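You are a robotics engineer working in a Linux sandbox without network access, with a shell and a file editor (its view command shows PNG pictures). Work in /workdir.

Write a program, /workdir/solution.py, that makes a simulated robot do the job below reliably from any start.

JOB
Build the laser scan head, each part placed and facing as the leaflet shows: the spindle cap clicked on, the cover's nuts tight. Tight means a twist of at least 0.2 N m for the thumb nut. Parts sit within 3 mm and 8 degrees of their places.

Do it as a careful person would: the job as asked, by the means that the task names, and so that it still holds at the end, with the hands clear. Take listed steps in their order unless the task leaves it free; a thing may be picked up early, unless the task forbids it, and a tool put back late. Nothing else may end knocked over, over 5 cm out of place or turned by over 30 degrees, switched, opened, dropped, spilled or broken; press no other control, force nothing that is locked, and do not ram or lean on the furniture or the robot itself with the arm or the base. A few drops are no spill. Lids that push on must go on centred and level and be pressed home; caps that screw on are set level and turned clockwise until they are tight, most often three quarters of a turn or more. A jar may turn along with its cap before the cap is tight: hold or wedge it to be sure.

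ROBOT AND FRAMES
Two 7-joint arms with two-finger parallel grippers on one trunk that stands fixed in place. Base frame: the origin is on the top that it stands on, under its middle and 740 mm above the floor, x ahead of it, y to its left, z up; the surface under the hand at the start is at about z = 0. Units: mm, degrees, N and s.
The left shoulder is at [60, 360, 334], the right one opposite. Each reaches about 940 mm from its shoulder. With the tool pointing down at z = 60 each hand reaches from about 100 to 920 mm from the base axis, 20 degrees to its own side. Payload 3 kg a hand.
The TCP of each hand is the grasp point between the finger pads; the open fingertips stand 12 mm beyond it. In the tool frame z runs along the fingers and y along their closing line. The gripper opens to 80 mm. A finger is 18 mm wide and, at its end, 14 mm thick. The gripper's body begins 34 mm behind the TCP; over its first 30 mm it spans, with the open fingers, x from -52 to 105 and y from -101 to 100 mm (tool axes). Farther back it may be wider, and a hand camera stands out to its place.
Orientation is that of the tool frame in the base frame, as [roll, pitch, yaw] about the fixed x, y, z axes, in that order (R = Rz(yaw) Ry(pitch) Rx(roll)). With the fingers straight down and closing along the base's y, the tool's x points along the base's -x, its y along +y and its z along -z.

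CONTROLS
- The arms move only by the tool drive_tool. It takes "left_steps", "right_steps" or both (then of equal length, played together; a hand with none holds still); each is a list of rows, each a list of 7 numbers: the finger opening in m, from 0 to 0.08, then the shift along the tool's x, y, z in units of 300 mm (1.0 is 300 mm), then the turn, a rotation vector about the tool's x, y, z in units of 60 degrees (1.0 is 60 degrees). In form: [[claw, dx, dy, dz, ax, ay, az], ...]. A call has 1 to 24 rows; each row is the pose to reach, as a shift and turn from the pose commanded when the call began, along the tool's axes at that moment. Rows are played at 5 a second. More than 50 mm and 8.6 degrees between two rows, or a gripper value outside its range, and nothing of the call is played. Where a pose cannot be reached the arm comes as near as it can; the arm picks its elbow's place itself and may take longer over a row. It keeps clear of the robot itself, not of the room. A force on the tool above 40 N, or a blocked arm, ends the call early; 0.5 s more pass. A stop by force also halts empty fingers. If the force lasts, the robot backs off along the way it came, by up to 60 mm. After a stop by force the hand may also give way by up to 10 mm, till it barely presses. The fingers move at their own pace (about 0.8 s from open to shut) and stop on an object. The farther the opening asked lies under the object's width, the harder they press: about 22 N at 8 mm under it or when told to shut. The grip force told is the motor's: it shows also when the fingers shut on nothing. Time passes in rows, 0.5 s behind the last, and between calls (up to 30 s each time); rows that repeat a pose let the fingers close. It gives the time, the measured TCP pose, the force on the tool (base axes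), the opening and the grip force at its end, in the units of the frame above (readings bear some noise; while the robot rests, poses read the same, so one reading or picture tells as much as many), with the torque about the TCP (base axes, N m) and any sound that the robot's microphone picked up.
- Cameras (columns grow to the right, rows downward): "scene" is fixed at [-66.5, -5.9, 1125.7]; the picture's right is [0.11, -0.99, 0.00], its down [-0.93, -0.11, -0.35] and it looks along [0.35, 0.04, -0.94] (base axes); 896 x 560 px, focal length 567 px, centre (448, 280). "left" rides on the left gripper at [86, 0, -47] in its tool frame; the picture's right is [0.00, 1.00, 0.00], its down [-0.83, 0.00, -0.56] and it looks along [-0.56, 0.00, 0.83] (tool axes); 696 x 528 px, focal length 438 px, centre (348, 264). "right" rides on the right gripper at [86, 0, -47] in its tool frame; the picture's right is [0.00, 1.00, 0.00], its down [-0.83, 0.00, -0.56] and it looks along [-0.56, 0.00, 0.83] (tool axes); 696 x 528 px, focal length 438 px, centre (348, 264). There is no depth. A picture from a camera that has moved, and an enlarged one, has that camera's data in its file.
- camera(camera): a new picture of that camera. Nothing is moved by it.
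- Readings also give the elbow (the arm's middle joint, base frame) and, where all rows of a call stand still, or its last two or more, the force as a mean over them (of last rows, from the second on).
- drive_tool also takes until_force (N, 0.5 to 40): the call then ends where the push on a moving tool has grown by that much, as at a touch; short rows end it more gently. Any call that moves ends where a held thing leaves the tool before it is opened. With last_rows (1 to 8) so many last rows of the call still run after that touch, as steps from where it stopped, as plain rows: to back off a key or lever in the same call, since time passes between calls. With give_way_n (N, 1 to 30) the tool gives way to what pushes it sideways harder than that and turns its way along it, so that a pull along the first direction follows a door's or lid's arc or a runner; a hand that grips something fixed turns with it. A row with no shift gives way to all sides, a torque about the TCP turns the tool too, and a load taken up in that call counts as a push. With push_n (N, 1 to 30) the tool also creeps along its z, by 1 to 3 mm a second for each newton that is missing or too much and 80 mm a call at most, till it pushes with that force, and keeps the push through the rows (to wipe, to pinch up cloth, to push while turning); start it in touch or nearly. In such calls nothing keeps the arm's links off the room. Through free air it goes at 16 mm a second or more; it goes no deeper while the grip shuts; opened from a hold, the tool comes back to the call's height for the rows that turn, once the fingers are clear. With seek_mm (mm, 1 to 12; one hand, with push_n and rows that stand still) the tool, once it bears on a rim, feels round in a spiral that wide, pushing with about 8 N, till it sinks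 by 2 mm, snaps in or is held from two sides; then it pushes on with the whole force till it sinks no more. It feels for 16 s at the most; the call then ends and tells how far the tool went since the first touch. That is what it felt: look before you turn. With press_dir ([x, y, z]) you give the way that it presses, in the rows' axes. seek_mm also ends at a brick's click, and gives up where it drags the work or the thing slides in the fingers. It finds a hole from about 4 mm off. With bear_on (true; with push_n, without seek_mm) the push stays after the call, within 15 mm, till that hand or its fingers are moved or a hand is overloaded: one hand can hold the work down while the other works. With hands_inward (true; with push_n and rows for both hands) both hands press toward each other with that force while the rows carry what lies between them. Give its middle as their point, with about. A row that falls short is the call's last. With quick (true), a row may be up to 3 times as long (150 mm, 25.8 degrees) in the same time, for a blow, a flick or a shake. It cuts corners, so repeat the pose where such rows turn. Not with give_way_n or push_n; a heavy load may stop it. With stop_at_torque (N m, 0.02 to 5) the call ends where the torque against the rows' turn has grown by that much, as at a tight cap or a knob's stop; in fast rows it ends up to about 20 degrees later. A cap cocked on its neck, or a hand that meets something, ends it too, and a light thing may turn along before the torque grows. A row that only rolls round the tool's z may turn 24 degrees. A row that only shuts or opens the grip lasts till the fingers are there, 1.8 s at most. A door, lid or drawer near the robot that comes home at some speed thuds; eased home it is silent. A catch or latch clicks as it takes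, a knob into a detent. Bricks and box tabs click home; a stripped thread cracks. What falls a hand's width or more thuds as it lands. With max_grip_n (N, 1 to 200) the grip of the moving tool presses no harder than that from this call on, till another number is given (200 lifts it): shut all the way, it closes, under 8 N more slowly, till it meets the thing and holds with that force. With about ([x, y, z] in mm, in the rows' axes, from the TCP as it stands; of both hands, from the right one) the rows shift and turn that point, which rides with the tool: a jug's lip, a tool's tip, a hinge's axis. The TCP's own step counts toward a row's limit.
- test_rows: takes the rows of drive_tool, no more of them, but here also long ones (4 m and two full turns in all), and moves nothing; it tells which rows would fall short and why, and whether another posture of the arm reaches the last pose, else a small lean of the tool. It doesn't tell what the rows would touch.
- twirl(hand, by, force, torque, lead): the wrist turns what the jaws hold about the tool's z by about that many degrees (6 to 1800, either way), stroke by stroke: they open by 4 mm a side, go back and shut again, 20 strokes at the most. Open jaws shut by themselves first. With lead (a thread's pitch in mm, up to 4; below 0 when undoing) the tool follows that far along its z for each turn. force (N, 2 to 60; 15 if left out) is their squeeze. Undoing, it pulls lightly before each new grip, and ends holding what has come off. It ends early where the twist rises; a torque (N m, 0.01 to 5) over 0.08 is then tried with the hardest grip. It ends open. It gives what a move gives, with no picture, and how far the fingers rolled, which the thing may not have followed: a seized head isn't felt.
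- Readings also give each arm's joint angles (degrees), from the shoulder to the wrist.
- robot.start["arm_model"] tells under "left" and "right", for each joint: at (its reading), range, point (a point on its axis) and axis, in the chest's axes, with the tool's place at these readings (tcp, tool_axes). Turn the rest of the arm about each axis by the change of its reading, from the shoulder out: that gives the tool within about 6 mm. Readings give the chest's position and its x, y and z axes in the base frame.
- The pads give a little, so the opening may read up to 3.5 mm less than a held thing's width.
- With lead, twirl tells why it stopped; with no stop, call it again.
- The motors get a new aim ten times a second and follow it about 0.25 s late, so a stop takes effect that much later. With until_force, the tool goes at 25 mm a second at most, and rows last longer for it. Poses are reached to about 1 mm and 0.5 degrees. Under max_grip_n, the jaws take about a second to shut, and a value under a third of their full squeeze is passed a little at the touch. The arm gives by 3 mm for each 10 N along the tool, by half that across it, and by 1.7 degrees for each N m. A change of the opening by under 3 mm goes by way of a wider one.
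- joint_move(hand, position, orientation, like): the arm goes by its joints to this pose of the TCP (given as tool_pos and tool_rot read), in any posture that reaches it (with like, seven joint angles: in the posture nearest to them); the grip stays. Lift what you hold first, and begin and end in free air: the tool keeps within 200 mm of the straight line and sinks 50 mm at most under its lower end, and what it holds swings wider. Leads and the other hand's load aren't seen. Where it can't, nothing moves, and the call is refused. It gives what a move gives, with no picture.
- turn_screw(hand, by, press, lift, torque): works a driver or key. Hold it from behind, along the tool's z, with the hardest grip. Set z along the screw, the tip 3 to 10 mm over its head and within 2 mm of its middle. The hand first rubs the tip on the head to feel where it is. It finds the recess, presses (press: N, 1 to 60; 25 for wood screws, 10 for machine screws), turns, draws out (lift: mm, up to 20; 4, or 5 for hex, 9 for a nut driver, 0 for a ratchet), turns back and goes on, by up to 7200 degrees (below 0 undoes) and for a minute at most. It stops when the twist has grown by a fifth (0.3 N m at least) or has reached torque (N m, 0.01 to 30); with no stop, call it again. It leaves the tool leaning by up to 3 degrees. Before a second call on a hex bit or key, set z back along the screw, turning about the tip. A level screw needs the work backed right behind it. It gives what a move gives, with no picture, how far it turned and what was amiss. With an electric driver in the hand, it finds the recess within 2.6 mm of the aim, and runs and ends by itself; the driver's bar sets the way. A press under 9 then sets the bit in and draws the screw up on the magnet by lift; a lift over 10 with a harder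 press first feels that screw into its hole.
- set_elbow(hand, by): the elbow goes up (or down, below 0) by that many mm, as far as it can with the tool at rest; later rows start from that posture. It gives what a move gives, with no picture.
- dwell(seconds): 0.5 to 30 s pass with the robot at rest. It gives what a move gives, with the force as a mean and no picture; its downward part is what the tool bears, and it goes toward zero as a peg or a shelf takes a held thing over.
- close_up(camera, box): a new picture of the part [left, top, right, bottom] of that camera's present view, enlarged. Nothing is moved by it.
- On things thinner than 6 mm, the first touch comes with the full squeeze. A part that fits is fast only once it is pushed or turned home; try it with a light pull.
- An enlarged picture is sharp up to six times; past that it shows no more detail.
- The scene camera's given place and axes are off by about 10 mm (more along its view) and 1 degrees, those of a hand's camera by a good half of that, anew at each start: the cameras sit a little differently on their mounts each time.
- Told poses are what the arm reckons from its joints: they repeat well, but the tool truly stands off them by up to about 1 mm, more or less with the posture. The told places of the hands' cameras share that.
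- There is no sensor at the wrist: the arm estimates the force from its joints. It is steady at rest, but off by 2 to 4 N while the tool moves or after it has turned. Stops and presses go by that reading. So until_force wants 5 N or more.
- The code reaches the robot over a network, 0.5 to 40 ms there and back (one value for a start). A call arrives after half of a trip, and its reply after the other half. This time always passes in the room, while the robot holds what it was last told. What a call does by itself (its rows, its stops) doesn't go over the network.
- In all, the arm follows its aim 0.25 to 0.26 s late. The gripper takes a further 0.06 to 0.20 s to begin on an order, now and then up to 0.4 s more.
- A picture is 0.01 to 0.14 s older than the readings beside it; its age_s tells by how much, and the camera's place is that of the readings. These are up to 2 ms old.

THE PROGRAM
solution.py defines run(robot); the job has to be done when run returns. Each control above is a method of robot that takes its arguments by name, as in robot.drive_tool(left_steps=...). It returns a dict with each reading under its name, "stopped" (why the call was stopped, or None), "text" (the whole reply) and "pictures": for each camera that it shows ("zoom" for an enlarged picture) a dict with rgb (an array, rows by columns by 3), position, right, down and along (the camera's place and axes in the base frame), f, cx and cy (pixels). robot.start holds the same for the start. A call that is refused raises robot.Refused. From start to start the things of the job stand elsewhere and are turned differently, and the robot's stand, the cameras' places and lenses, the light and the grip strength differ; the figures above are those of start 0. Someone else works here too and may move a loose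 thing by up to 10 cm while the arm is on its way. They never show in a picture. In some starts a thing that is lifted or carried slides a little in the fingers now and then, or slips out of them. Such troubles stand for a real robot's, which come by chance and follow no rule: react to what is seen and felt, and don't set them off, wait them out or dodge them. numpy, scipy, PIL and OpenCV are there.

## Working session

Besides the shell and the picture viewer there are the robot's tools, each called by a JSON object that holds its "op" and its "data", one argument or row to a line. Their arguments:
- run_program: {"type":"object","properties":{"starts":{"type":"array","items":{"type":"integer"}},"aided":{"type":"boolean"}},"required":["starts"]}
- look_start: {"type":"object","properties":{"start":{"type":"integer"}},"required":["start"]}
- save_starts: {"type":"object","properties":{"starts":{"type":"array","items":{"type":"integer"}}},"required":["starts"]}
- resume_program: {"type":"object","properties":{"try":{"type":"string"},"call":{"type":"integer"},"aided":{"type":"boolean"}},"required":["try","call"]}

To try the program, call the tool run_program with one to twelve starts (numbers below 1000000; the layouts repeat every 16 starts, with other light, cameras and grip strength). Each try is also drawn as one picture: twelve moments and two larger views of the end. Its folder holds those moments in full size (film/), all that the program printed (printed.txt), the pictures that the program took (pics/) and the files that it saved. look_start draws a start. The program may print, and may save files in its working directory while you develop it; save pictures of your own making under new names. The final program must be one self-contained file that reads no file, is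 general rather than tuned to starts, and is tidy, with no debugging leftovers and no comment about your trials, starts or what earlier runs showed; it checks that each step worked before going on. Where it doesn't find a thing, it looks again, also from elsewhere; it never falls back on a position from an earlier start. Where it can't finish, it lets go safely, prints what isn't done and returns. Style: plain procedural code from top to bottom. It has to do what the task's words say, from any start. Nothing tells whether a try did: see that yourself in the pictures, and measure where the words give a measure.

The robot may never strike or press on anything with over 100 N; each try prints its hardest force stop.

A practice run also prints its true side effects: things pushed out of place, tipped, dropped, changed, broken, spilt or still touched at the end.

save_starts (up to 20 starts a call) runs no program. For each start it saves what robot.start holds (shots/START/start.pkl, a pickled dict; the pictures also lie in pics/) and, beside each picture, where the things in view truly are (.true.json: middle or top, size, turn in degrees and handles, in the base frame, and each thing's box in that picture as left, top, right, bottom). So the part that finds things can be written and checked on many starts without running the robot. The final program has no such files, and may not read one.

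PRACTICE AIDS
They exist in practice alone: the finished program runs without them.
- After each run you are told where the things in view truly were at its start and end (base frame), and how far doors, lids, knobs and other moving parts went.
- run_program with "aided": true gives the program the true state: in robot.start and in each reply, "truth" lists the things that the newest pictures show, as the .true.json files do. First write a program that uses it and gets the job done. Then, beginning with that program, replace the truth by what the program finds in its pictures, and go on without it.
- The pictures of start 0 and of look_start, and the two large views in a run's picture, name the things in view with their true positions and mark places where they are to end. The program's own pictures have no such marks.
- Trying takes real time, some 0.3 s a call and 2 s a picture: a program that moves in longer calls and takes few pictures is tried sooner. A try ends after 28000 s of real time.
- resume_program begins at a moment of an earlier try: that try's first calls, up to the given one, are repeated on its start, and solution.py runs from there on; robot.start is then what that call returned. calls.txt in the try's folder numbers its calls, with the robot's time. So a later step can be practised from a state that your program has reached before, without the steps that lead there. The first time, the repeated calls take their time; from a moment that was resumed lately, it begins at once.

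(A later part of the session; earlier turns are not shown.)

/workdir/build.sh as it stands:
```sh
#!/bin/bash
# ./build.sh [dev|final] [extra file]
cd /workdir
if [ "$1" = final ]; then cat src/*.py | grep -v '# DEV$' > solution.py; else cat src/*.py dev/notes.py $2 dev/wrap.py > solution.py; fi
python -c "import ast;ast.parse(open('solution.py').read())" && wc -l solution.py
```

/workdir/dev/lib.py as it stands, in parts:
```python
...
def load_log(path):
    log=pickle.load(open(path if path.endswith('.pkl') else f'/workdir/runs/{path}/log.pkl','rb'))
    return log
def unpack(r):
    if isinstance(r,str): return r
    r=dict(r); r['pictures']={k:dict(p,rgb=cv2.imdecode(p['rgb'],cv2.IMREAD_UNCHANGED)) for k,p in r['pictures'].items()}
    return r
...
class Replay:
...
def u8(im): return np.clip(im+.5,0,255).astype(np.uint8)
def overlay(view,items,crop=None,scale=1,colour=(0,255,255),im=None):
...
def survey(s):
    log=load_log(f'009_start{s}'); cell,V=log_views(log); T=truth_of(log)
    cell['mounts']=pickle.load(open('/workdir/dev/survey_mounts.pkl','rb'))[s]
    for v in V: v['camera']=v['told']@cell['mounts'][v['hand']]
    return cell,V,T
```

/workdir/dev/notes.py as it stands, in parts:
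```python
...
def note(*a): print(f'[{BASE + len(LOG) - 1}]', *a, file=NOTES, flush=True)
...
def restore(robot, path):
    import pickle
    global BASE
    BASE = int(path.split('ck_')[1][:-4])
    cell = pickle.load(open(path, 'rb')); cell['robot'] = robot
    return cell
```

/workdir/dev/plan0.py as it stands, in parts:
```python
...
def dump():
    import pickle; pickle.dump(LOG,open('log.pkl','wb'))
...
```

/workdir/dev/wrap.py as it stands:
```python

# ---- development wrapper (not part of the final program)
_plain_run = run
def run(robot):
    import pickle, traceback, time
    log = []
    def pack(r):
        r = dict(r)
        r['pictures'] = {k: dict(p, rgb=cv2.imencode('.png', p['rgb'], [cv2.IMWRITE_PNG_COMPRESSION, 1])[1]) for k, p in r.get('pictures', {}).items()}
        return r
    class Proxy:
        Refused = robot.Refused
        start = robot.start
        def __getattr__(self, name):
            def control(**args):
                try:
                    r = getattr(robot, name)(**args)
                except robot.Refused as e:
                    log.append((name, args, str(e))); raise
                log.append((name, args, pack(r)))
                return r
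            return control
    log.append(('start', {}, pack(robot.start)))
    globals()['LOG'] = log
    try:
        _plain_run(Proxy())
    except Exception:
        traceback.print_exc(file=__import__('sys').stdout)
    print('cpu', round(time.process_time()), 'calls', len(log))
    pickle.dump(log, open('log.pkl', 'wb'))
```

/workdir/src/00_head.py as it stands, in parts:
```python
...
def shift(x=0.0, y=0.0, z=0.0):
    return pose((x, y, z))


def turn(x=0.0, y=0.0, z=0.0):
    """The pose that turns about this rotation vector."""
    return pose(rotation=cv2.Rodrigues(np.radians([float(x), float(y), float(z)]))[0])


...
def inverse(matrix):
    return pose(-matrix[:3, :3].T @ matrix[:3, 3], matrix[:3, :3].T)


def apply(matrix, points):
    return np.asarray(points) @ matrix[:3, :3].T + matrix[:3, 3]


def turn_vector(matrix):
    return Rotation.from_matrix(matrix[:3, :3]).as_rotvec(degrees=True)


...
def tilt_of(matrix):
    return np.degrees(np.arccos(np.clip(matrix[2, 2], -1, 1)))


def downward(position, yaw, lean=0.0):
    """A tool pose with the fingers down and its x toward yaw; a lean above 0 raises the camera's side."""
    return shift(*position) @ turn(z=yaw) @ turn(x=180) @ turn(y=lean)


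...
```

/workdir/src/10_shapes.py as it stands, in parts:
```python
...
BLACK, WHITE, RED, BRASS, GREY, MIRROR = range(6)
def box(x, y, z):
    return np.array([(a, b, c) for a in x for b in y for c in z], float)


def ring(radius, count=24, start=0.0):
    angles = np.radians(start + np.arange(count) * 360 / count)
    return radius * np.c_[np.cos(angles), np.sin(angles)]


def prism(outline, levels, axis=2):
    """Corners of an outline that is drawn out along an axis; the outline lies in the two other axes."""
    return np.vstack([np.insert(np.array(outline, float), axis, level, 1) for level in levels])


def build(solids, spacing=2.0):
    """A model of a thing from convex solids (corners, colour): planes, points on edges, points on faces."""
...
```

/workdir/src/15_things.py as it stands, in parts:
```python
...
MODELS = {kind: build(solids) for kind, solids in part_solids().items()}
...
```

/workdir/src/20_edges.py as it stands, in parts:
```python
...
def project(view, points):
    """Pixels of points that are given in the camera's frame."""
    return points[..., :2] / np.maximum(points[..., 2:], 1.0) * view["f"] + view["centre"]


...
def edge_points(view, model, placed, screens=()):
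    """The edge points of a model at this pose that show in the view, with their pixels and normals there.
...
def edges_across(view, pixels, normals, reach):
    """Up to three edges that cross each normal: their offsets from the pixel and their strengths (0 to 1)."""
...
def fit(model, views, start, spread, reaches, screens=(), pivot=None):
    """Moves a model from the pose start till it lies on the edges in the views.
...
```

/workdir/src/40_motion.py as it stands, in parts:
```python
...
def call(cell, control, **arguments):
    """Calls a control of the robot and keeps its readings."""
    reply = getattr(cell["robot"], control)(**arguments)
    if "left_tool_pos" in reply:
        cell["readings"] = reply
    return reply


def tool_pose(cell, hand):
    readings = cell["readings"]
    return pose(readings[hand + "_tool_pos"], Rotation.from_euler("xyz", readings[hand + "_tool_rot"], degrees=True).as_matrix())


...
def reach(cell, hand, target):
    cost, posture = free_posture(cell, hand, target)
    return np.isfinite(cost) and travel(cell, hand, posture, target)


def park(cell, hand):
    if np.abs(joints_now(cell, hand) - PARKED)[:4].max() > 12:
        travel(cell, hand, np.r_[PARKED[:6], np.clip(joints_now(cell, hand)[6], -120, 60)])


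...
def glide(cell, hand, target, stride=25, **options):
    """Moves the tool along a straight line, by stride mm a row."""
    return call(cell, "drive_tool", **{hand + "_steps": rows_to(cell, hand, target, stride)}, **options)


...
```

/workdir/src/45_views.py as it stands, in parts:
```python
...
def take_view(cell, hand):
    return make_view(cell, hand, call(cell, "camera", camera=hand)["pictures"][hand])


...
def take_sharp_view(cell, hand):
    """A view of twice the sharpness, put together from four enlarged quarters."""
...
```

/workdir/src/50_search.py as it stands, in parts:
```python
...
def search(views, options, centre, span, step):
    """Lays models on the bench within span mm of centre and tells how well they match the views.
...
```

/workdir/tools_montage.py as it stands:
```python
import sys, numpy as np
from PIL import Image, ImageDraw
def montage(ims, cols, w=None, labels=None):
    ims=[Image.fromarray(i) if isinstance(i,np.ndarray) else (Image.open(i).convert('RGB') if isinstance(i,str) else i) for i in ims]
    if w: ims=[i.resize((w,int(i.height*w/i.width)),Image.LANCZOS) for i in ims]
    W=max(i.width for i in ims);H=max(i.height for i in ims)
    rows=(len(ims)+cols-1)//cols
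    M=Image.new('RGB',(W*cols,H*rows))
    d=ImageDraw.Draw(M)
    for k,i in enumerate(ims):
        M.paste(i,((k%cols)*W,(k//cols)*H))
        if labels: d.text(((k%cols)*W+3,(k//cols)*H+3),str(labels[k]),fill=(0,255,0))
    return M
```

```bash
cd /workdir && cat > /tmp/q.py <<'E'
exec(open('/workdir/dev/lib.py').read())
log=load_log('014_start7')
for k,(n,a,r) in enumerate(log):
    if 280<=k+214<=295 and not isinstance(r,str):
        t=[(t['centre'],t['yaw'],t['tilt'],t['foot_top_z']) for t in r.get('truth') or [] if 'cover' in t['name']]
        print(k+214,n,r.get('t'),r.get('left_tool_pos'),r.get('left_tool_rot'),r.get('left_grip_width'),r.get('left_wrist_force'),r.get('left_moment'),t)
from PIL import Image
ims=[unpack(log[k-214][2])['pictures']['left']['rgb'] for k in (280,282,288,290)]
Image.fromarray(np.vstack([np.hstack(ims[:2]),np.hstack(ims[2:])])).save('view/p.png')
E
python /tmp/q.py
```

```text
280 camera None None None None None None [([291.0, -389.0, 12.0], -51.0, 0, [0.0, 24.0])]
281 drive_tool 341.6 [291.2, -390.3, 55.6] [180.0, -0.1, 129.5] 25.5 [-0.2, 0.7, 0.6] [0.02, 0.0, -0.03] [([291.0, -389.0, 12.0], -51.0, 0, [0.0, 24.0])]
282 camera None None None None None None [([291.0, -389.0, 12.0], -51.0, 0, [0.0, 24.0])]
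283 drive_tool 344.1 [291.5, -391.0, 18.9] [180.0, -0.1, 129.5] 25.5 [3.4, -0.5, 0.8] [-0.02, 0.34, 0.05] [([291.0, -389.0, 12.0], -51.0, 0, [0.0, 24.0])]
284 drive_tool 345.2 [291.6, -390.9, 19.1] [-179.8, 0.4, 129.5] 15.8 [1.9, -0.2, 0.1] [-0.29, 0.16, -0.04] [([291.0, -389.0, 12.0], -51.0, 0, [0.0, 24.0])]
285 drive_tool 346.5 [292.5, -388.9, 106.3] [178.4, 0.8, 128.0] 16.3 [3.7, 5.3, -8.7] [-0.09, -0.6, -0.89] [([294.0, -389.0, 97.0], -54.0, 22, [28.0, 166.0])]
286 joint_move 350.1 [239.5, -12.8, 171.5] [-179.8, 0.2, -171.8] 15.8 [1.8, -0.3, -1.8] [-0.07, 0.11, -0.04] [([241.0, -13.0, 161.0], 8.0, 24, [92.0, 231.0])]
287 test_rows None None None None None None [([241.0, -13.0, 161.0], 8.0, 24, [92.0, 231.0])]
288 camera None None None None None None [([241.0, -13.0, 161.0], 8.0, 24, [92.0, 231.0])]
289 drive_tool 351.5 [246.3, -13.3, 103.1] [179.7, 1.7, -171.4] 15.9 [23.2, 5.4, 8.3] [0.1, 0.66, -0.45] [([248.0, -13.0, 94.0], 8.0, 13, [49.0, 139.0])]
290 camera None None None None None None [([248.0, -13.0, 94.0], 8.0, 13, [49.0, 139.0])]
291 drive_tool 352.6 [235.3, -11.9, 92.0] [-179.4, -8.1, -170.7] 15.9 [14.5, 4.0, -2.4] [-0.01, -0.25, -0.24] [([236.0, -12.0, 83.0], 9.0, 7, [53.0, 112.0])]
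292 drive_tool 354.1 [236.6, -12.2, 85.3] [179.8, -10.3, -170.4] 15.8 [-0.5, -0.6, -2.2] [-0.21, 0.17, -0.13] [([237.0, -12.0, 76.0], 9.0, 4, [53.0, 99.0])]
293 drive_tool 355.2 [236.6, -12.2, 85.3] [179.8, -10.3, -170.4] 24.8 [0.0, -0.9, -0.9] [-0.26, 0.05, -0.05] [([237.0, -13.0, 74.0], 9.0, 7, [42.0, 107.0])]
294 drive_tool 356.5 [236.0, -11.7, 175.0] [179.8, -10.3, -170.4] 24.8 [-2.7, -2.2, -2.0] [-0.03, -0.17, -0.21] [([237.0, -13.0, 74.0], 9.0, 7, [42.0, 107.0])]
295 camera None None None None None None [([237.0, -13.0, 74.0], 9.0, 7, [42.0, 107.0])]
```

View /workdir/view/p.png

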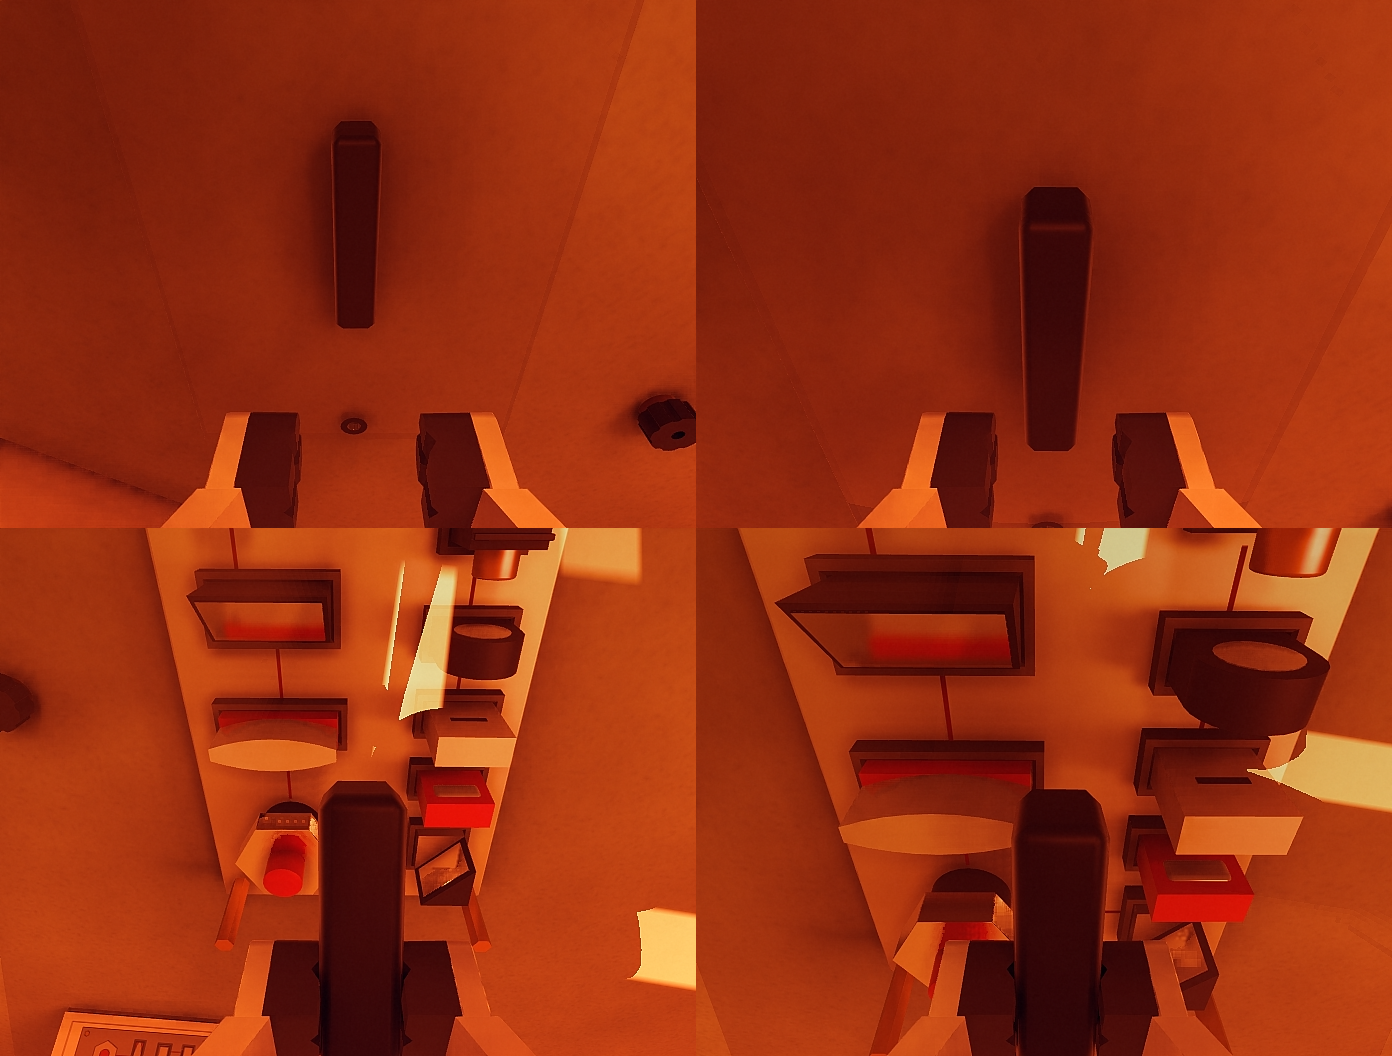

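```bash
cd /workdir && ls runs/014_start7/film | head -30; cat > /tmp/q.py <<'E'
exec(open('/workdir/dev/lib.py').read())
from PIL import Image
cell,V,T=survey(7)
P=[p for k,p in T if k=='clear cover'][0]
ims=[]
for v in V:
    p=apply(inverse(v['camera']),(130,-350,30)); c=project(v,p)
    if p[2]>0 and 0<c[0]<1392 and 0<c[1]<1056 and v['image'].shape[1]>1000:
        im=u8(v['image'])
        for k in project(v,apply(inverse(v['camera'])@P,box((-140,140),(-85,85),(4,)))): cv2.circle(im,tuple(k.astype(int)),3,(0,255,255),-1)
        for k in project(v,apply(inverse(v['camera']),prism(ring(76,60)+(60,-360),(0,)))): cv2.circle(im,tuple(k.astype(int)),1,(0,255,0),-1)
        x,y=np.clip(c.astype(int),(350,300),(1392-350,1056-300)); ims.append(im[y-300:y+300,x-350:x+350])
Image.fromarray(np.hstack(ims[:2])).save('view/p.png')
E
python /tmp/q.py
```

```text
00_0s.png
01_19s.png
02_45s.png
03_71s.png
04_108s.png
05_128s.png
06_158s.png
07_189s.png
08_223s.png
09_279s.png
10_327s.png
11_376s.png
```

View /workdir/view/p.png

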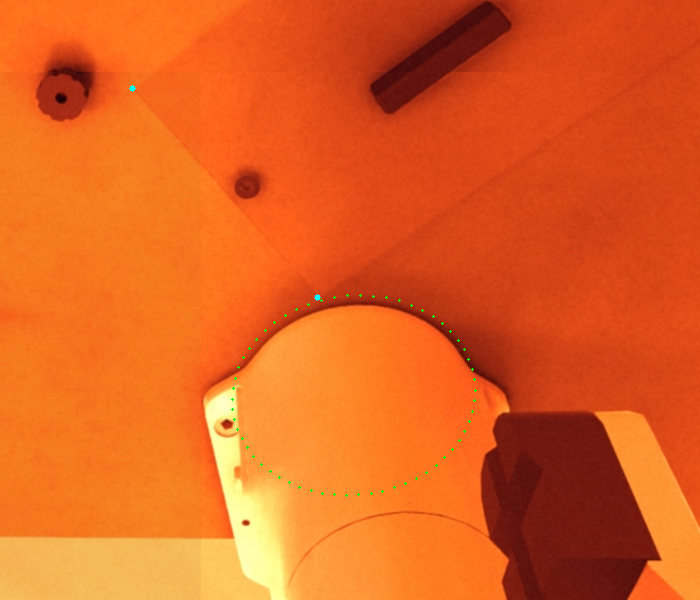

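```bash
cd /workdir && tail -3 runs/014_start7/calls.txt; ls runs/014_start7/*.pkl; cat > dev/x1.py <<'E'

def run(robot):
    cell=restore(robot,'/workdir/runs/014_start7/ck_276.pkl')
    cell['readings']=robot.start; cell['opening']['left']=0; h='left'
    T0=tool_pose(cell,h)
    C=shift(291.3,-390.3)@turn(z=-50.5)
    corner=apply(inverse(T0)@C,(-140,-85,2))
    glide(cell,h,shift(40,10,4)@T0,10)
    for bearing,zs in ((19,(10,20,30,45,70,100,140,200)),(40,(200,140,70,30,10))):
        for z in zs:
            d=np.array([np.cos(np.radians(bearing)),np.sin(np.radians(bearing)),0])
            R=turn(z=bearing-19)@T0
            def at(r): return shift(*(np.array([60,-360,z])+r*d-apply(R,corner)))@R
            glide(cell,h,at(125))
            rep=glide(cell,h,at(55),4,until_force=6)
            p=apply(tool_pose(cell,h),corner)
            t=[(t['centre'],t['yaw'],t['tilt']) for t in rep.get('truth') or [] if 'cover' in t['name']]
            note(bearing,z,'r',round(np.hypot(p[0]-60,p[1]+360),1),bool(rep['stopped']),rep['left_wrist_force'],t)
            glide(cell,h,at(125))
E
./build.sh dev dev/x1.py
```

```text
311 373.5 s camera
312 374.4 s drive_tool
313 375.7 s drive_tool
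runs/014_start7/ck_216.pkl
runs/014_start7/ck_238.pkl
runs/014_start7/ck_257.pkl
runs/014_start7/ck_276.pkl
runs/014_start7/ck_295.pkl
runs/014_start7/ck_313.pkl
runs/014_start7/log.pkl
1440 solution.py
```

{"op": "resume_program", "data": {
  "try": "runs/014_start7",
  "call": 284,
  "aided": true
}}

```text
start 7: the program ran to its end; ended at 413 s after 40 calls; force stops 0; side effects: head cover is still touched; picture: runs/015_start7/film.png
truly, at the start (base frame, mm): scan head chassis middle [240.0, -13.0, 36.0], turned 8.0 degrees; laser module middle [381.0, 242.0, 21.0], turned 118.0 degrees; collimator lens middle [439.0, 260.0, 21.0], turned -36.0 degrees; slit plate middle [280.0, 256.0, 21.0], turned -13.0 degrees; beam shaper middle [461.0, -38.0, 18.0], turned -56.0 degrees; corner mirror middle [183.0, 254.0, 20.0], turned 59.0 degrees; scan lens middle [426.0, 35.0, 18.0], turned -14.0 degrees; sloped mirror middle [453.0, 118.0, 18.0], turned -172.0 degrees; beam sensor middle [391.0, 140.0, 16.0], turned 62.0 degrees; polygon mirror middle [491.0, -113.0, 7.0], turned -161.0 degrees; clear cover middle [291.0, -389.0, 12.0], turned -51.0 degrees; spindle cap middle [286.0, 142.0, 8.0], turned -164.0 degrees; thumb nut middle [493.0, -375.0, 9.0], turned -116.0 degrees; thumb nut middle [269.0, -189.0, 9.0], turned -125.0 degrees; leaflet middle [671.0, -14.0, 133.0], turned -90.0 degrees
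truly, at the end (base frame, mm): scan head chassis middle [240.0, -13.0, 36.0], turned 8.0 degrees; laser module middle [151.0, 25.0, 35.0], turned 8.0 degrees; collimator lens middle [202.0, 32.0, 35.0], turned 8.0 degrees; slit plate middle [239.0, 38.0, 35.0], turned 8.0 degrees; beam shaper middle [277.0, 43.0, 32.0], turned 8.0 degrees; corner mirror middle [323.0, 50.0, 34.0], turned 8.0 degrees; scan lens middle [258.0, -47.0, 32.0], turned 8.0 degrees; sloped mirror middle [204.0, -54.0, 32.0], turned 8.0 degrees; beam sensor middle [157.0, -75.0, 30.0], turned 8.0 degrees; polygon mirror middle [325.0, -37.0, 39.0], turned -172.0 degrees; clear cover middle [317.0, -275.0, 25.0], turned -29.0 degrees; spindle cap middle [325.0, -37.0, 54.0], turned 159.0 degrees; thumb nut middle [493.0, -375.0, 9.0], turned -116.0 degrees; thumb nut middle [270.0, -189.0, 9.0], turned -125.0 degrees; leaflet middle [671.0, -14.0, 133.0], turned -90.0 degrees
cpu 1 calls 41
```

```bash
cd /workdir && cat $(ls -d runs/* | tail -1)/notes.txt
```

```text
[279] 19 10 r 54.5 False [1.4, 0.5, -1.2] [([266.0, -395.0, 20.0], -51.0, 1)]
[282] 19 20 r 55.2 False [0.3, 0.3, -1.6] [([267.0, -396.0, 32.0], -51.0, 0)]
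[285] 19 30 r 55.7 False [-0.3, 0.5, -2.7] [([267.0, -395.0, 40.0], -51.0, 0)]
[288] 19 45 r 98.3 True [1.5, -1.4, -3.5] [([308.0, -382.0, 56.0], -50.0, 0)]
[291] 19 70 r 98.6 True [3.8, -4.9, -1.5] [([309.0, -382.0, 81.0], -50.0, 0)]
[294] 19 100 r 98.0 True [-0.5, -3.5, -3.7] [([309.0, -383.0, 111.0], -50.0, 1)]
[297] 19 140 r 98.7 True [0.1, -2.3, -0.4] [([309.0, -381.0, 151.0], -50.0, 0)]
[300] 19 200 r 61.1 True [2.3, 1.0, -2.7] [([272.0, -394.0, 211.0], -51.0, 0)]
[303] 40 200 r 61.5 True [1.8, -1.2, -2.7] [([270.0, -315.0, 209.0], -30.0, 0)]
[306] 40 140 r 99.2 True [2.8, -1.0, -2.1] [([302.0, -291.0, 150.0], -28.0, 0)]
[309] 40 70 r 100.1 True [3.4, -0.9, -2.2] [([303.0, -290.0, 82.0], -28.0, 0)]
[312] 40 30 r 54.8 False [0.1, 0.1, -3.8] [([265.0, -320.0, 39.0], -30.0, 0)]
[315] 40 10 r 119.0 True [1.0, -1.0, -3.5] [([314.0, -278.0, 25.0], -30.0, 4)]
```

```bash
cd /workdir
cat > dev/x1.py <<'E'

def run(robot):
    cell=restore(robot,'/workdir/runs/014_start7/ck_276.pkl')
    cell['readings']=robot.start; cell['opening']['left']=0; h='left'
    T0=tool_pose(cell,h)
    C=shift(291.3,-390.3)@turn(z=-50.5)
    corner=apply(inverse(T0)@C,(-140,-85,2))
    glide(cell,h,shift(40,10,4)@T0,10)
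    def probe(c,bearing,zs,r0,r1):
        for z in zs:
            d=np.array([np.cos(np.radians(bearing)),np.sin(np.radians(bearing)),0])
            R=turn(z=bearing-19+14*(c[1]==0))@T0
            def at(r): return shift(*(np.array([*c,z])+r*d-apply(R,corner)))@R
            glide(cell,h,at(r0),40)
            rep=glide(cell,h,at(r1),5,until_force=6)
            p=apply(tool_pose(cell,h),corner)
            note(c,bearing,z,'r',round(np.hypot(p[0]-c[0],p[1]-c[1]),1),(rep['stopped'] or '')[-60:][:10],rep['left_wrist_force'])
            glide(cell,h,at(r0),40)
    probe((60,-360),19,(36,155,170,185),125,55)
    probe((0,0),-40,(200,150,120,97,82),130,15)
    probe((0,0),0,(82,97,120,150,200,280,360),130,-10)
    probe((0,0),40,(200,120,97,82),130,15)
E
./build.sh dev dev/x1.py
```

```text
1443 solution.py
```

{"op": "resume_program", "data": {
  "try": "runs/014_start7",
  "call": 284
}}

```text
start 7: the program ran to its end; ended at 441 s after 61 calls; force stops 4, the hardest at 60 N; side effects: head cover is still touched; picture: runs/016_start7/film.png
truly, at the start (base frame, mm): scan head chassis middle [240.0, -13.0, 36.0], turned 8.0 degrees; laser module middle [381.0, 242.0, 21.0], turned 118.0 degrees; collimator lens middle [439.0, 260.0, 21.0], turned -36.0 degrees; slit plate middle [280.0, 256.0, 21.0], turned -13.0 degrees; beam shaper middle [461.0, -38.0, 18.0], turned -56.0 degrees; corner mirror middle [183.0, 254.0, 20.0], turned 59.0 degrees; scan lens middle [426.0, 35.0, 18.0], turned -14.0 degrees; sloped mirror middle [453.0, 118.0, 18.0], turned -172.0 degrees; beam sensor middle [391.0, 140.0, 16.0], turned 62.0 degrees; polygon mirror middle [491.0, -113.0, 7.0], turned -161.0 degrees; clear cover middle [291.0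, -389.0, 12.0], turned -51.0 degrees; spindle cap middle [286.0, 142.0, 8.0], turned -164.0 degrees; thumb nut middle [493.0, -375.0, 9.0], turned -116.0 degrees; thumb nut middle [269.0, -189.0, 9.0], turned -125.0 degrees; leaflet middle [671.0, -14.0, 133.0], turned -90.0 degrees
truly, at the end (base frame, mm): scan head chassis middle [221.0, 109.0, 36.0], turned 31.0 degrees; laser module middle [99.0, 155.0, 21.0], turned 29.0 degrees; collimator lens middle [168.0, 136.0, 35.0], turned 31.0 degrees; slit plate middle [200.0, 155.0, 35.0], turned 31.0 degrees; beam shaper middle [233.0, 175.0, 32.0], turned 31.0 degrees; corner mirror middle [273.0, 198.0, 34.0], turned 31.0 degrees; scan lens middle [249.0, 84.0, 32.0], turned 31.0 degrees; sloped mirror middle [203.0, 56.0, 32.0], turned 31.0 degrees; beam sensor middle [168.0, 19.0, 30.0], turned 31.0 degrees; polygon mirror middle [308.0, 119.0, 39.0], turned -150.0 degrees; clear cover middle [264.0, 125.0, 81.0], turned -15.0 degrees; spindle cap middle [308.0, 120.0, 54.0], turned -178.0 degrees; thumb nut middle [493.0, -375.0, 9.0], turned -116.0 degrees; thumb nut middle [269.0, -189.0, 9.0], turned -125.0 degrees; leaflet middle [671.0, -14.0, 133.0], turned -90.0 degrees
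cpu 1 calls 62
```

```bash
cd /workdir && cat $(ls -d runs/* | tail -1)/notes.txt
```

```text
[279] (60, -360) 19 36 r 97.9 ose now li [4.3, -2.5, -1.1]
[282] (60, -360) 19 155 r 61.5 ose now li [1.8, -0.7, -3.7]
[285] (60, -360) 19 170 r 64.2 ose now li [-0.3, 0.8, -1.1]
[288] (60, -360) 19 185 r 64.2 ose now li [1.8, -0.5, -2.2]
[291] (0, 0) -40 200 r 190.0  [0.4, -0.5, -2.5]
[294] (0, 0) -40 150 r 190.0  [0.5, -0.1, -2.8]
[297] (0, 0) -40 120 r 190.0  [0.4, 0.1, -2.0]
[300] (0, 0) -40 97 r 133.7 ose now li [5.6, 1.5, 1.8]
[303] (0, 0) -40 82 r 136.7 ose now li [2.9, 1.3, 0.7]
[306] (0, 0) 0 82 r 134.7 ose now li [2.9, 0.4, -2.9]
[309] (0, 0) 0 97 r 128.1 ose now li [2.0, 0.2, -2.9]
[312] (0, 0) 0 120 r 82.1 ose now li [3.6, -2.1, 0.4]
[315] (0, 0) 0 150 r 78.7 ose now li [-1.4, -1.3, -1.9]
[318] (0, 0) 0 200 r 9.6  [2.0, 0.6, -0.6]
[321] (0, 0) 0 280 r 10.1  [2.0, 0.1, -2.2]
[324] (0, 0) 0 360 r 10.9  [-2.3, 1.3, -1.7]
[327] (0, 0) 40 200 r 15.6  [1.7, 2.3, -3.1]
[330] (0, 0) 40 120 r 129.8 ose now li [4.9, 0.5, -0.1]
[333] (0, 0) 40 97 r 88.3 ose now li [-0.9, 0.0, -1.9]
[336] (0, 0) 40 82 r 92.2 ose now li [-0.3, -1.4, 1.6]
```

```bash
cd /workdir && cat > dev/x1.py <<'E'

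def run(robot):
    import re, pickle
    cell=restore(robot,'/workdir/runs/013_start7/ck_57.pkl')
    cell['readings']=robot.start; out=[]
    def test(h,A,B,op):
        T=tool_pose(cell,h); rows=[]
        for P in (A,B):
            m=inverse(T)@P; rows.append([op/1000,*(m[:3,3]/300).tolist(),*(turn_vector(m)/60).tolist()])
        t=call(cell,'test_rows',**{h+'_steps':rows})['text']
        out.append((h,A,B,op,t))
        m=re.search(r'row (\d): (.*?); short by ([\d.]+) mm and ([\d.]+)',t)
        return f'{m[1]}{m[2][-8:]} {float(m[3]):.0f}/{float(m[4]):.0f}' if m else t[:10]
    park(cell,'right')
    for yaw in (0,90,180):
        note('yaw',yaw,reach(cell,'left',downward((260,0,230),yaw)))
        for y in (-36,0,36):
            note(' y',y,[test('left',downward((260,y,z),yaw),downward((0,y,z),yaw),30) for z in (-60,-20,15,45,83,120,170,260)])
    park(cell,'left')
    for yaw in (-30,60):
        note('base yaw',yaw,reach(cell,'right',downward((330,200,230),yaw)))
        note([test('right',downward((60+300*.866,360-150,z),yaw),downward((60,360,z),yaw),30) for z in (-60,15,45,120,170)])
    pickle.dump(out,open('tests.pkl','wb'))
E
./build.sh dev dev/x1.py
```

```text
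1444 solution.py
```

{"op": "resume_program", "data": {
  "try": "runs/013_start7",
  "call": 57
}}

```text
start 7: the program ran to its end; ended at 98 s after 93 calls; force stops 0; side effects: none; picture: runs/017_start7/film.png
truly, at the start (base frame, mm): scan head chassis middle [240.0, -13.0, 36.0], turned 8.0 degrees; laser module middle [381.0, 242.0, 21.0], turned 118.0 degrees; collimator lens middle [439.0, 260.0, 21.0], turned -36.0 degrees; slit plate middle [280.0, 256.0, 21.0], turned -13.0 degrees; beam shaper middle [461.0, -38.0, 18.0], turned -56.0 degrees; corner mirror middle [183.0, 254.0, 20.0], turned 59.0 degrees; scan lens middle [426.0, 35.0, 18.0], turned -14.0 degrees; sloped mirror middle [453.0, 118.0, 18.0], turned -172.0 degrees; beam sensor middle [391.0, 140.0, 16.0], turned 62.0 degrees; polygon mirror middle [491.0, -113.0, 7.0], turned -161.0 degrees; clear cover middle [291.0, -389.0, 12.0], turned -51.0 degrees; spindle cap middle [286.0, 142.0, 8.0], turned -164.0 degrees; thumb nut middle [493.0, -375.0, 9.0], turned -116.0 degrees; thumb nut middle [269.0, -189.0, 9.0], turned -125.0 degrees; leaflet middle [671.0, -14.0, 133.0], turned -90.0 degrees
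truly, at the end (base frame, mm): scan head chassis middle [240.0, -13.0, 36.0], turned 8.0 degrees; laser module middle [381.0, 242.0, 21.0], turned 118.0 degrees; collimator lens middle [439.0, 260.0, 21.0], turned -36.0 degrees; slit plate middle [280.0, 256.0, 21.0], turned -13.0 degrees; beam shaper middle [461.0, -38.0, 18.0], turned -56.0 degrees; corner mirror middle [183.0, 254.0, 20.0], turned 59.0 degrees; scan lens middle [426.0, 35.0, 18.0], turned -14.0 degrees; sloped mirror middle [453.0, 118.0, 18.0], turned -172.0 degrees; beam sensor middle [391.0, 140.0, 16.0], turned 62.0 degrees; polygon mirror middle [491.0, -113.0, 7.0], turned -161.0 degrees; clear cover middle [291.0, -389.0, 12.0], turned -51.0 degrees; spindle cap middle [286.0, 142.0, 8.0], turned -164.0 degrees; thumb nut middle [493.0, -375.0, 9.0], turned -116.0 degrees; thumb nut middle [269.0, -189.0, 9.0], turned -125.0 degrees; leaflet middle [671.0, -14.0, 133.0], turned -90.0 degrees
cpu 1 calls 94
```

```bash
cd /workdir && cat $(ls -d runs/* | tail -1)/notes.txt
```

```text
[61] yaw 0 True
[69]  y -36 ["2t's body 84/0", "2t's body 102/0", "2t's body 83/0", "2t's body 87/0", "2t's body 43/0", "2t's body 96/0", "2t's body 15/0", 'every row ']
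[77]  y 0 ["2t's body 91/0", "2t's body 107/0", "2t's body 85/0", "2t's body 85/0", "2t's body 65/0", "2t's body 57/0", "2t's body 46/0", "2t's body 26/0"]
[85]  y 36 ["2t's body 89/0", "2t's body 103/0", "2t's body 80/0", "2t's body 80/0", "2t's body 51/0", "2t's body 43/0", "2t's body 31/0", "2t's body 9/0"]
[86] yaw 90 True
[94]  y -36 ["2t's body 157/0", "2t's body 150/0", "2t's body 138/0", "2t's body 126/0", "2t's body 96/0", "2t's body 96/0", "2t's body 87/0", "2t's body 54/0"]
[102]  y 0 ["2t's body 158/0", "2t's body 156/0", "2t's body 145/0", "2t's body 134/0", "2t's body 114/0", "2t's body 106/0", "2t's body 95/0", "2t's body 74/0"]
[110]  y 36 ["2t's body 146/0", "2t's body 150/0", "2t's body 137/0", "2t's body 126/0", "2t's body 98/0", "2t's body 89/0", "2t's body 79/0", "2t's body 58/0"]
[111] yaw 180 True
[119]  y -36 ["2t's body 106/0", "2t's body 157/0", "2t's body 134/0", "2t's body 118/0", "2t's body 43/0", "2t's body 74/0", "2t's body 22/0", 'every row ']
[127]  y 0 ["2t's body 115/0", "2t's body 163/0", "2t's body 144/0", "2t's body 127/0", "2t's body 118/0", "2t's body 110/0", "2t's body 99/0", "2t's body 79/0"]
[135]  y 36 ["2t's body 98/0", "2t's body 157/0", "2t's body 131/0", "2t's body 115/0", "2t's body 43/0", "2t's body 27/0", "2t's body 16/0", 'every row ']
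[139] base yaw -30 True
[144] ["2t's body 150/0", "2t's body 158/0", '2ther arm 161/0', '2ther arm 129/0', '2ther arm 129/0']
[145] base yaw 60 True
[150] ["2t's body 200/0", "2t's body 206/0", "2t's body 206/0", '2ther arm 171/0', '2ther arm 161/0']
```

```bash
cd /workdir
cat >> dev/lib.py <<'E'
def views_of(run,ck,base=None):
    """views of a (resumed) log with the calibration of a checkpoint"""
    log=load_log(run); cell=restore(None,f'/workdir/runs/{ck}.pkl'); robot=Replay(log); cell['robot']=robot; out={}
    cell['readings']=log[0][2]; base=first_call(run) if base is None else base
    while robot.k<len(log):
        n,a,r=log[robot.k]; k=robot.k
        if n=='close_up' and a['box'][:2]==[0,0] and all(l[0]=='close_up' for l in log[k:k+4]): v=take_sharp_view(cell,a['camera'])
        elif n=='camera' and a['camera']!='scene': v=take_view(cell,a['camera'])
        else:
            robot.k+=1
            if not isinstance(r,str) and 'left_tool_pos' in r: cell['readings']=r
            continue
        v['truth']=r.get('truth'); out[k+base]=v
    return cell,out
def first_call(run):
    return int(open(f'/workdir/runs/{run}/calls.txt').read().split('\n')[-2].split()[0])-len(load_log(run))+1
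E
cat > /tmp/q.py <<'E'
exec(open('/workdir/dev/lib.py').read())
from PIL import Image
cell,V=views_of('014_start7','014_start7/ck_276')
P=shift(291,-389)@turn(z=-51)
ims=[]
for k,(x0,x1,y0,y1) in ((280,(300,420,100,350)),(282,(300,420,170,470))):
    v=V[k]; v2=dict(v,image=np.clip((v['image']/255)**.5*400-60,0,255))
    im=overlay(v2,[(MODELS['clear cover'],P)],scale=3); ims.append(im[y0*3:y0*3+900,x0*3:x1*3])
    ims.append(cv2.resize(u8(v2['image']),None,fx=3,fy=3,interpolation=cv2.INTER_CUBIC)[y0*3:y0*3+900,x0*3:x1*3])
Image.fromarray(np.hstack(ims)).save('view/p.png')
E
python /tmp/q.py; grep -n "def fit_dims" -A32 dev/devlib.py
```

```text
23:def fit_dims(name,groups,reaches,fixed=(),sig=3,free_view=0.4):
24-    """groups: list of (views, object pose); each view gets a small pose error of its own"""
25-    fn,d=D[name]; d=dict(d); keys=[k for k in d if k not in fixed]
26-    V=[(v,T) for vs,T in groups for v in vs]
27-    P=[inverse(v['camera']@v.get('mount',np.eye(4)))@T for v,T in V]
28-    for reach in reaches:
29-        M=build(fn(d),1.0 if name!='scan head chassis' else 2.0); C=M['corners']; e=M['ends']; ia,ib,t=e[:,0].astype(int),e[:,1].astype(int),e[:,2:]
30-        dC=[(np.vstack([c for c,_ in fn({**d,k:d[k]+1e-3})])-C)/1e-3 for k in keys]
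31-        n=len(keys)+6*len(V); rows=[]
32-        for i,(v,T) in enumerate(V):
33-            s,px,nm=edge_points(v,M,P[i])
34-            if len(s)<5: continue
35-            pts=M['points'][s]; J=np.zeros((len(s),n))
36-            for j,dc in enumerate(dC): J[:,j]=((project(v,apply(P[i],pts+.01*(dc[ia[s]]*(1-t[s])+dc[ib[s]]*t[s])))-px)*nm).sum(1)*100
37-            for j in range(6): J[:,len(keys)+6*i+j]=((project(v,apply(P[i]@six(np.eye(6)[j]*.01),pts))-px)*nm).sum(1)*100
38-            w=np.clip(reach*v['f']/P[i][2,3],1.5,40)
39-            rows.append((J,*edges_across(v,px,nm,w),np.full(len(s),w)))
40-        J,off,st,w=(np.concatenate(c) for c in zip(*rows))
41-        pri=np.r_[np.full(len(keys),sig),np.tile([3,3,3,free_view,free_view,2],len(V))]**-2.; x=np.zeros(n)
42-        for sh in (.6,.45,.35,.3,.3):
43-            m=off-(J@x)[:,None]; b=np.maximum(sh*w,.6); be=st*np.exp(-.5*(m/b[:,None])**2); W=be/(be.sum(1,keepdims=True)+.15)/b[:,None]**2/4
44-            H=J.T@(J*W.sum(1)[:,None])+np.diag(pri); x+=np.linalg.solve(H,J.T@(W*m).sum(1)-x*pri)
45-        for j,k in enumerate(keys): d[k]+=x[j]
46-        for i in range(len(V)): P[i]=P[i]@six(x[len(keys)+6*i:][:6])
47-    sd=np.sqrt(np.diag(np.linalg.inv(H)))
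48-    print(name,' '.join(f'{k}={d[k]:.2f}'+('?' if sd[j]>.15 else '') for j,k in enumerate(keys)),'rms px',np.sqrt((W*m*m).sum()/W.sum()).round(2))
49-    return d,build(fn(d)),[v for v,T in V],P
```

View /workdir/view/p.png

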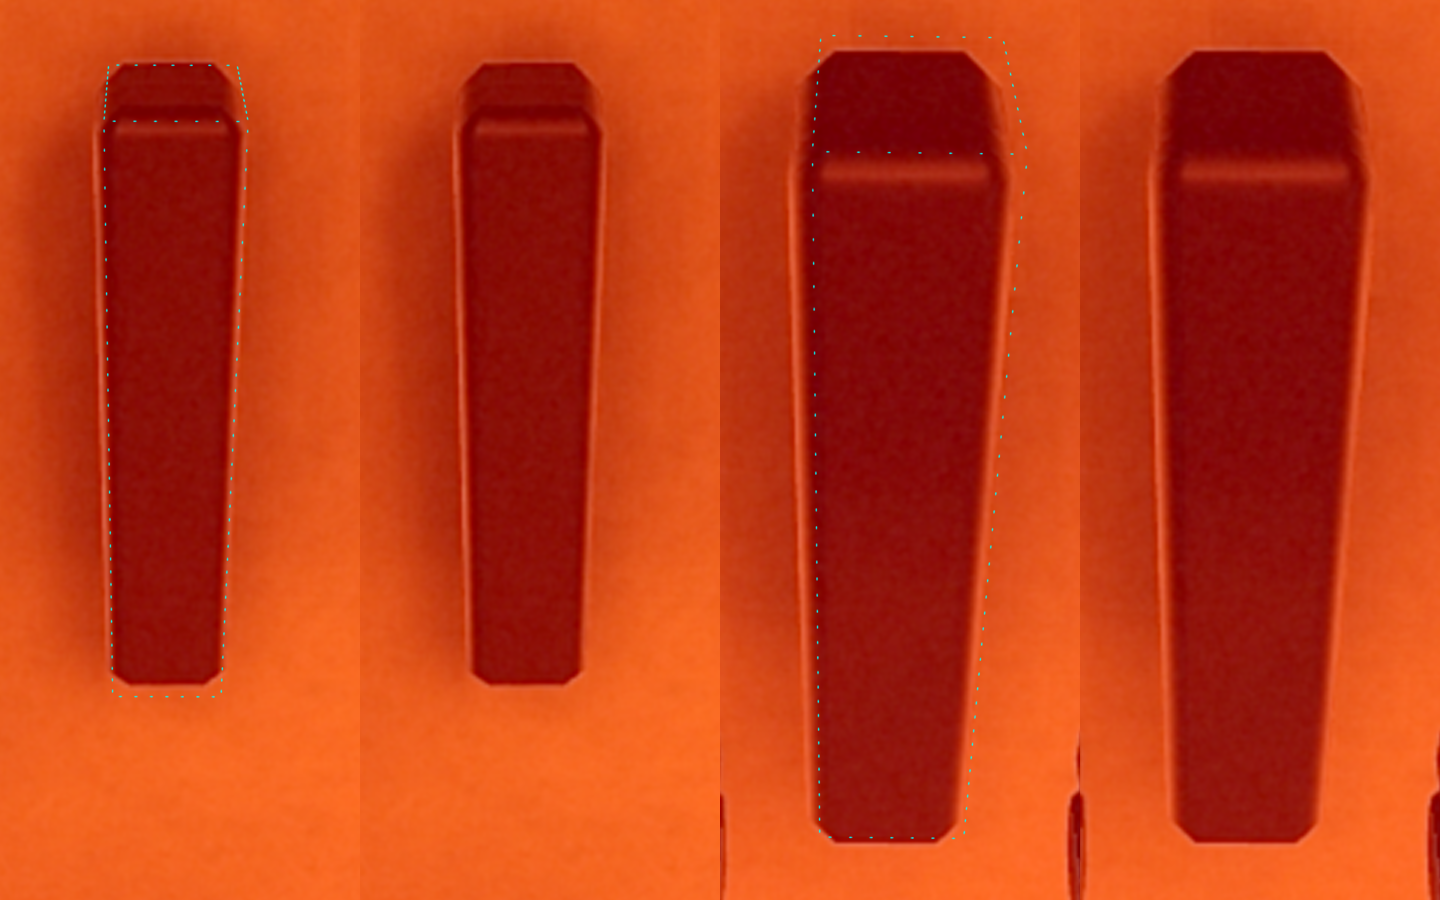

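```bash
cd /workdir && cat > /tmp/q.py <<'E'
exec(open('/workdir/dev/lib.py').read())
from PIL import Image
cell,V=views_of('014_start7','014_start7/ck_276')
P=shift(291,-389)@turn(z=-51)
def handle(a,b,c,z0,z1):
    return build([(np.vstack([box((-a+u*c,a-u*c),(-b+v*c,b-v*c),(z0+w*c,z1-w*c)) for u,v,w in 1-np.eye(3)]),BLACK)],1.0)
def score(M,v,Q):
    s,px,n=edge_points(v,M,Q); off,st=edges_across(v,px,n,3)
    return (st*np.exp(-.5*(off/.7)**2)).max(1).mean()
res=[]
for a in (38,39,40):
  for b in (8,):
    for c in (2,2.4,2.8,3.2):
      for z0,z1 in((4,24),(2,24)):
        M=handle(a,b,c,z0,z1); sc=[]
        for k in (280,282):
            Q,q=fit(M,[V[k]],P,(3,3,.7,.1,.1,2),(3,2,1.5,1,.7,.5,.4)); sc.append(score(M,V[k],Q))
            if k==282: d=(inverse(P)@Q)[:3,3]
        res.append((sum(sc),a,b,c,z0,z1,np.round(sc,2),d))
for r in sorted(res,key=lambda r:-r[0])[:8]: print(r)
M=handle(*max(res,key=lambda r:r[0])[1:6])
ims=[]
for k,(x0,x1,y0,y1) in ((280,(300,420,100,350)),(282,(300,420,170,470))):
    v=V[k]; v2=dict(v,image=np.clip((v['image']/255)**.5*400-60,0,255))
    Q,q=fit(M,[v],P,(3,3,.7,.1,.1,2),(3,2,1.5,1,.7,.5,.4)); print((inverse(P)@Q)[:3,3],q)
    im=overlay(v2,[(M,Q)],scale=3); ims.append(im[y0*3:y0*3+900,x0*3:x1*3])
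for k,t in ((288,24),(290,13)):
    v=V[k]; v2=dict(v,image=np.clip((v['image']/255)**.5*400-60,0,255))
    H=inverse(downward((0,0,19),180))
    rs=[(fit(M,[v],v['tool']@turn(y=a)@H,(3,.4,2.5,.2,5,.2),(3,2,1.5,1,.7,.5,.4),pivot=v['tool']),a) for a in range(-30,31,6)]
    print([(a,round(q,2),round(score(M,v,Q),2),round(tilt_of(Q),1)) for (Q,q),a in rs])
    Q=max(rs,key=lambda r:r[0][1])[0][0]; print(Q[:3,3],tilt_of(Q),[t for t in v['truth'] if 'cover' in t['name']])
    im=overlay(v2,[(M,Q)],scale=3); ims.append(im[228*3:,300*3:420*3])
Image.fromarray(np.hstack(ims)).save('view/p.png')
E
python /tmp/q.py
```

```text
(np.float64(0.7519843372951165), 40, 8, 2.8, 2, 24, array([0.38, 0.37]), array([ 2.31, -1.19, -1.31]))
(np.float64(0.7464764137159041), 40, 8, 2.4, 2, 24, array([0.4 , 0.35]), array([ 3.32, -1.16, -1.23]))
(np.float64(0.7317659989449325), 40, 8, 3.2, 2, 24, array([0.36, 0.37]), array([ 2.04, -1.17, -1.2 ]))
(np.float64(0.7183994079448843), 38, 8, 3.2, 4, 24, array([0.36, 0.36]), array([-0.75, -1.18, -1.29]))
(np.float64(0.7179287561636885), 40, 8, 2.8, 4, 24, array([0.36, 0.36]), array([ 1.54, -1.18, -1.53]))
(np.float64(0.7096800208038729), 39, 8, 2.8, 4, 24, array([0.35, 0.36]), array([ 0.54, -1.19, -1.52]))
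(np.float64(0.7091432357707386), 39, 8, 2.4, 2, 24, array([0.35, 0.36]), array([ 2.46, -1.15, -1.78]))
(np.float64(0.6953537227324491), 39, 8, 2.8, 2, 24, array([0.35, 0.34]), array([ 2.31, -1.18, -1.18]))
[ 0.75 -0.74 -1.56] 0.5133536458015442
[ 2.31 -1.19 -1.31] 0.4706116318702698
[(-30, 0.47, np.float64(0.34), np.float64(25.4)), (-24, 0.41, np.float64(0.21), np.float64(19.8)), (-18, 0.35, np.float64(0.19), np.float64(19.5)), (-12, 0.33, np.float64(0.19), np.float64(3.1)), (-6, 0.42, np.float64(0.21), np.float64(0.2)), (0, 0.42, np.float64(0.21), np.float64(0.9)), (6, 0.42, np.float64(0.2), np.float64(2.0)), (12, 0.39, np.float64(0.21), np.float64(8.0)), (18, 0.34, np.float64(0.18), np.float64(20.7)), (24, 0.31, np.float64(0.17), np.float64(18.9)), (30, 0.19, np.float64(0.11), np.float64(31.5))]
[245.43 -11.63 152.06] 25.385491506469762 [{'name': 'clear cover', 'centre': [241.0, -13.0, 161.0], 'size': [280.0, 170.0, 24.0], 'yaw': 8.0, 'tilt': 24, 'foot_top_z': [92.0, 231.0]}]
[(-30, 0.49, np.float64(0.26), np.float64(21.5)), (-24, 0.48, np.float64(0.27), np.float64(21.5)), (-18, 0.49, np.float64(0.27), np.float64(21.4)), (-12, 0.35, np.float64(0.19), np.float64(10.5)), (-6, 0.43, np.float64(0.26), np.float64(11.5)), (0, 0.38, np.float64(0.21), np.float64(4.8)), (6, 0.38, np.float64(0.24), np.float64(0.4)), (12, 0.49, np.float64(0.2), np.float64(16.5)), (18, 0.43, np.float64(0.19), np.float64(18.1)), (24, 0.34, np.float64(0.17), np.float64(21.2)), (30, 0.31, np.float64(0.19), np.float64(29.1))]
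[236.66 -14.97  90.32] 16.47137271099632 [{'name': 'clear cover', 'centre': [248.0, -13.0, 94.0], 'size': [280.0, 170.0, 24.0], 'yaw': 8.0, 'tilt': 13, 'foot_top_z': [49.0, 139.0]}]
```

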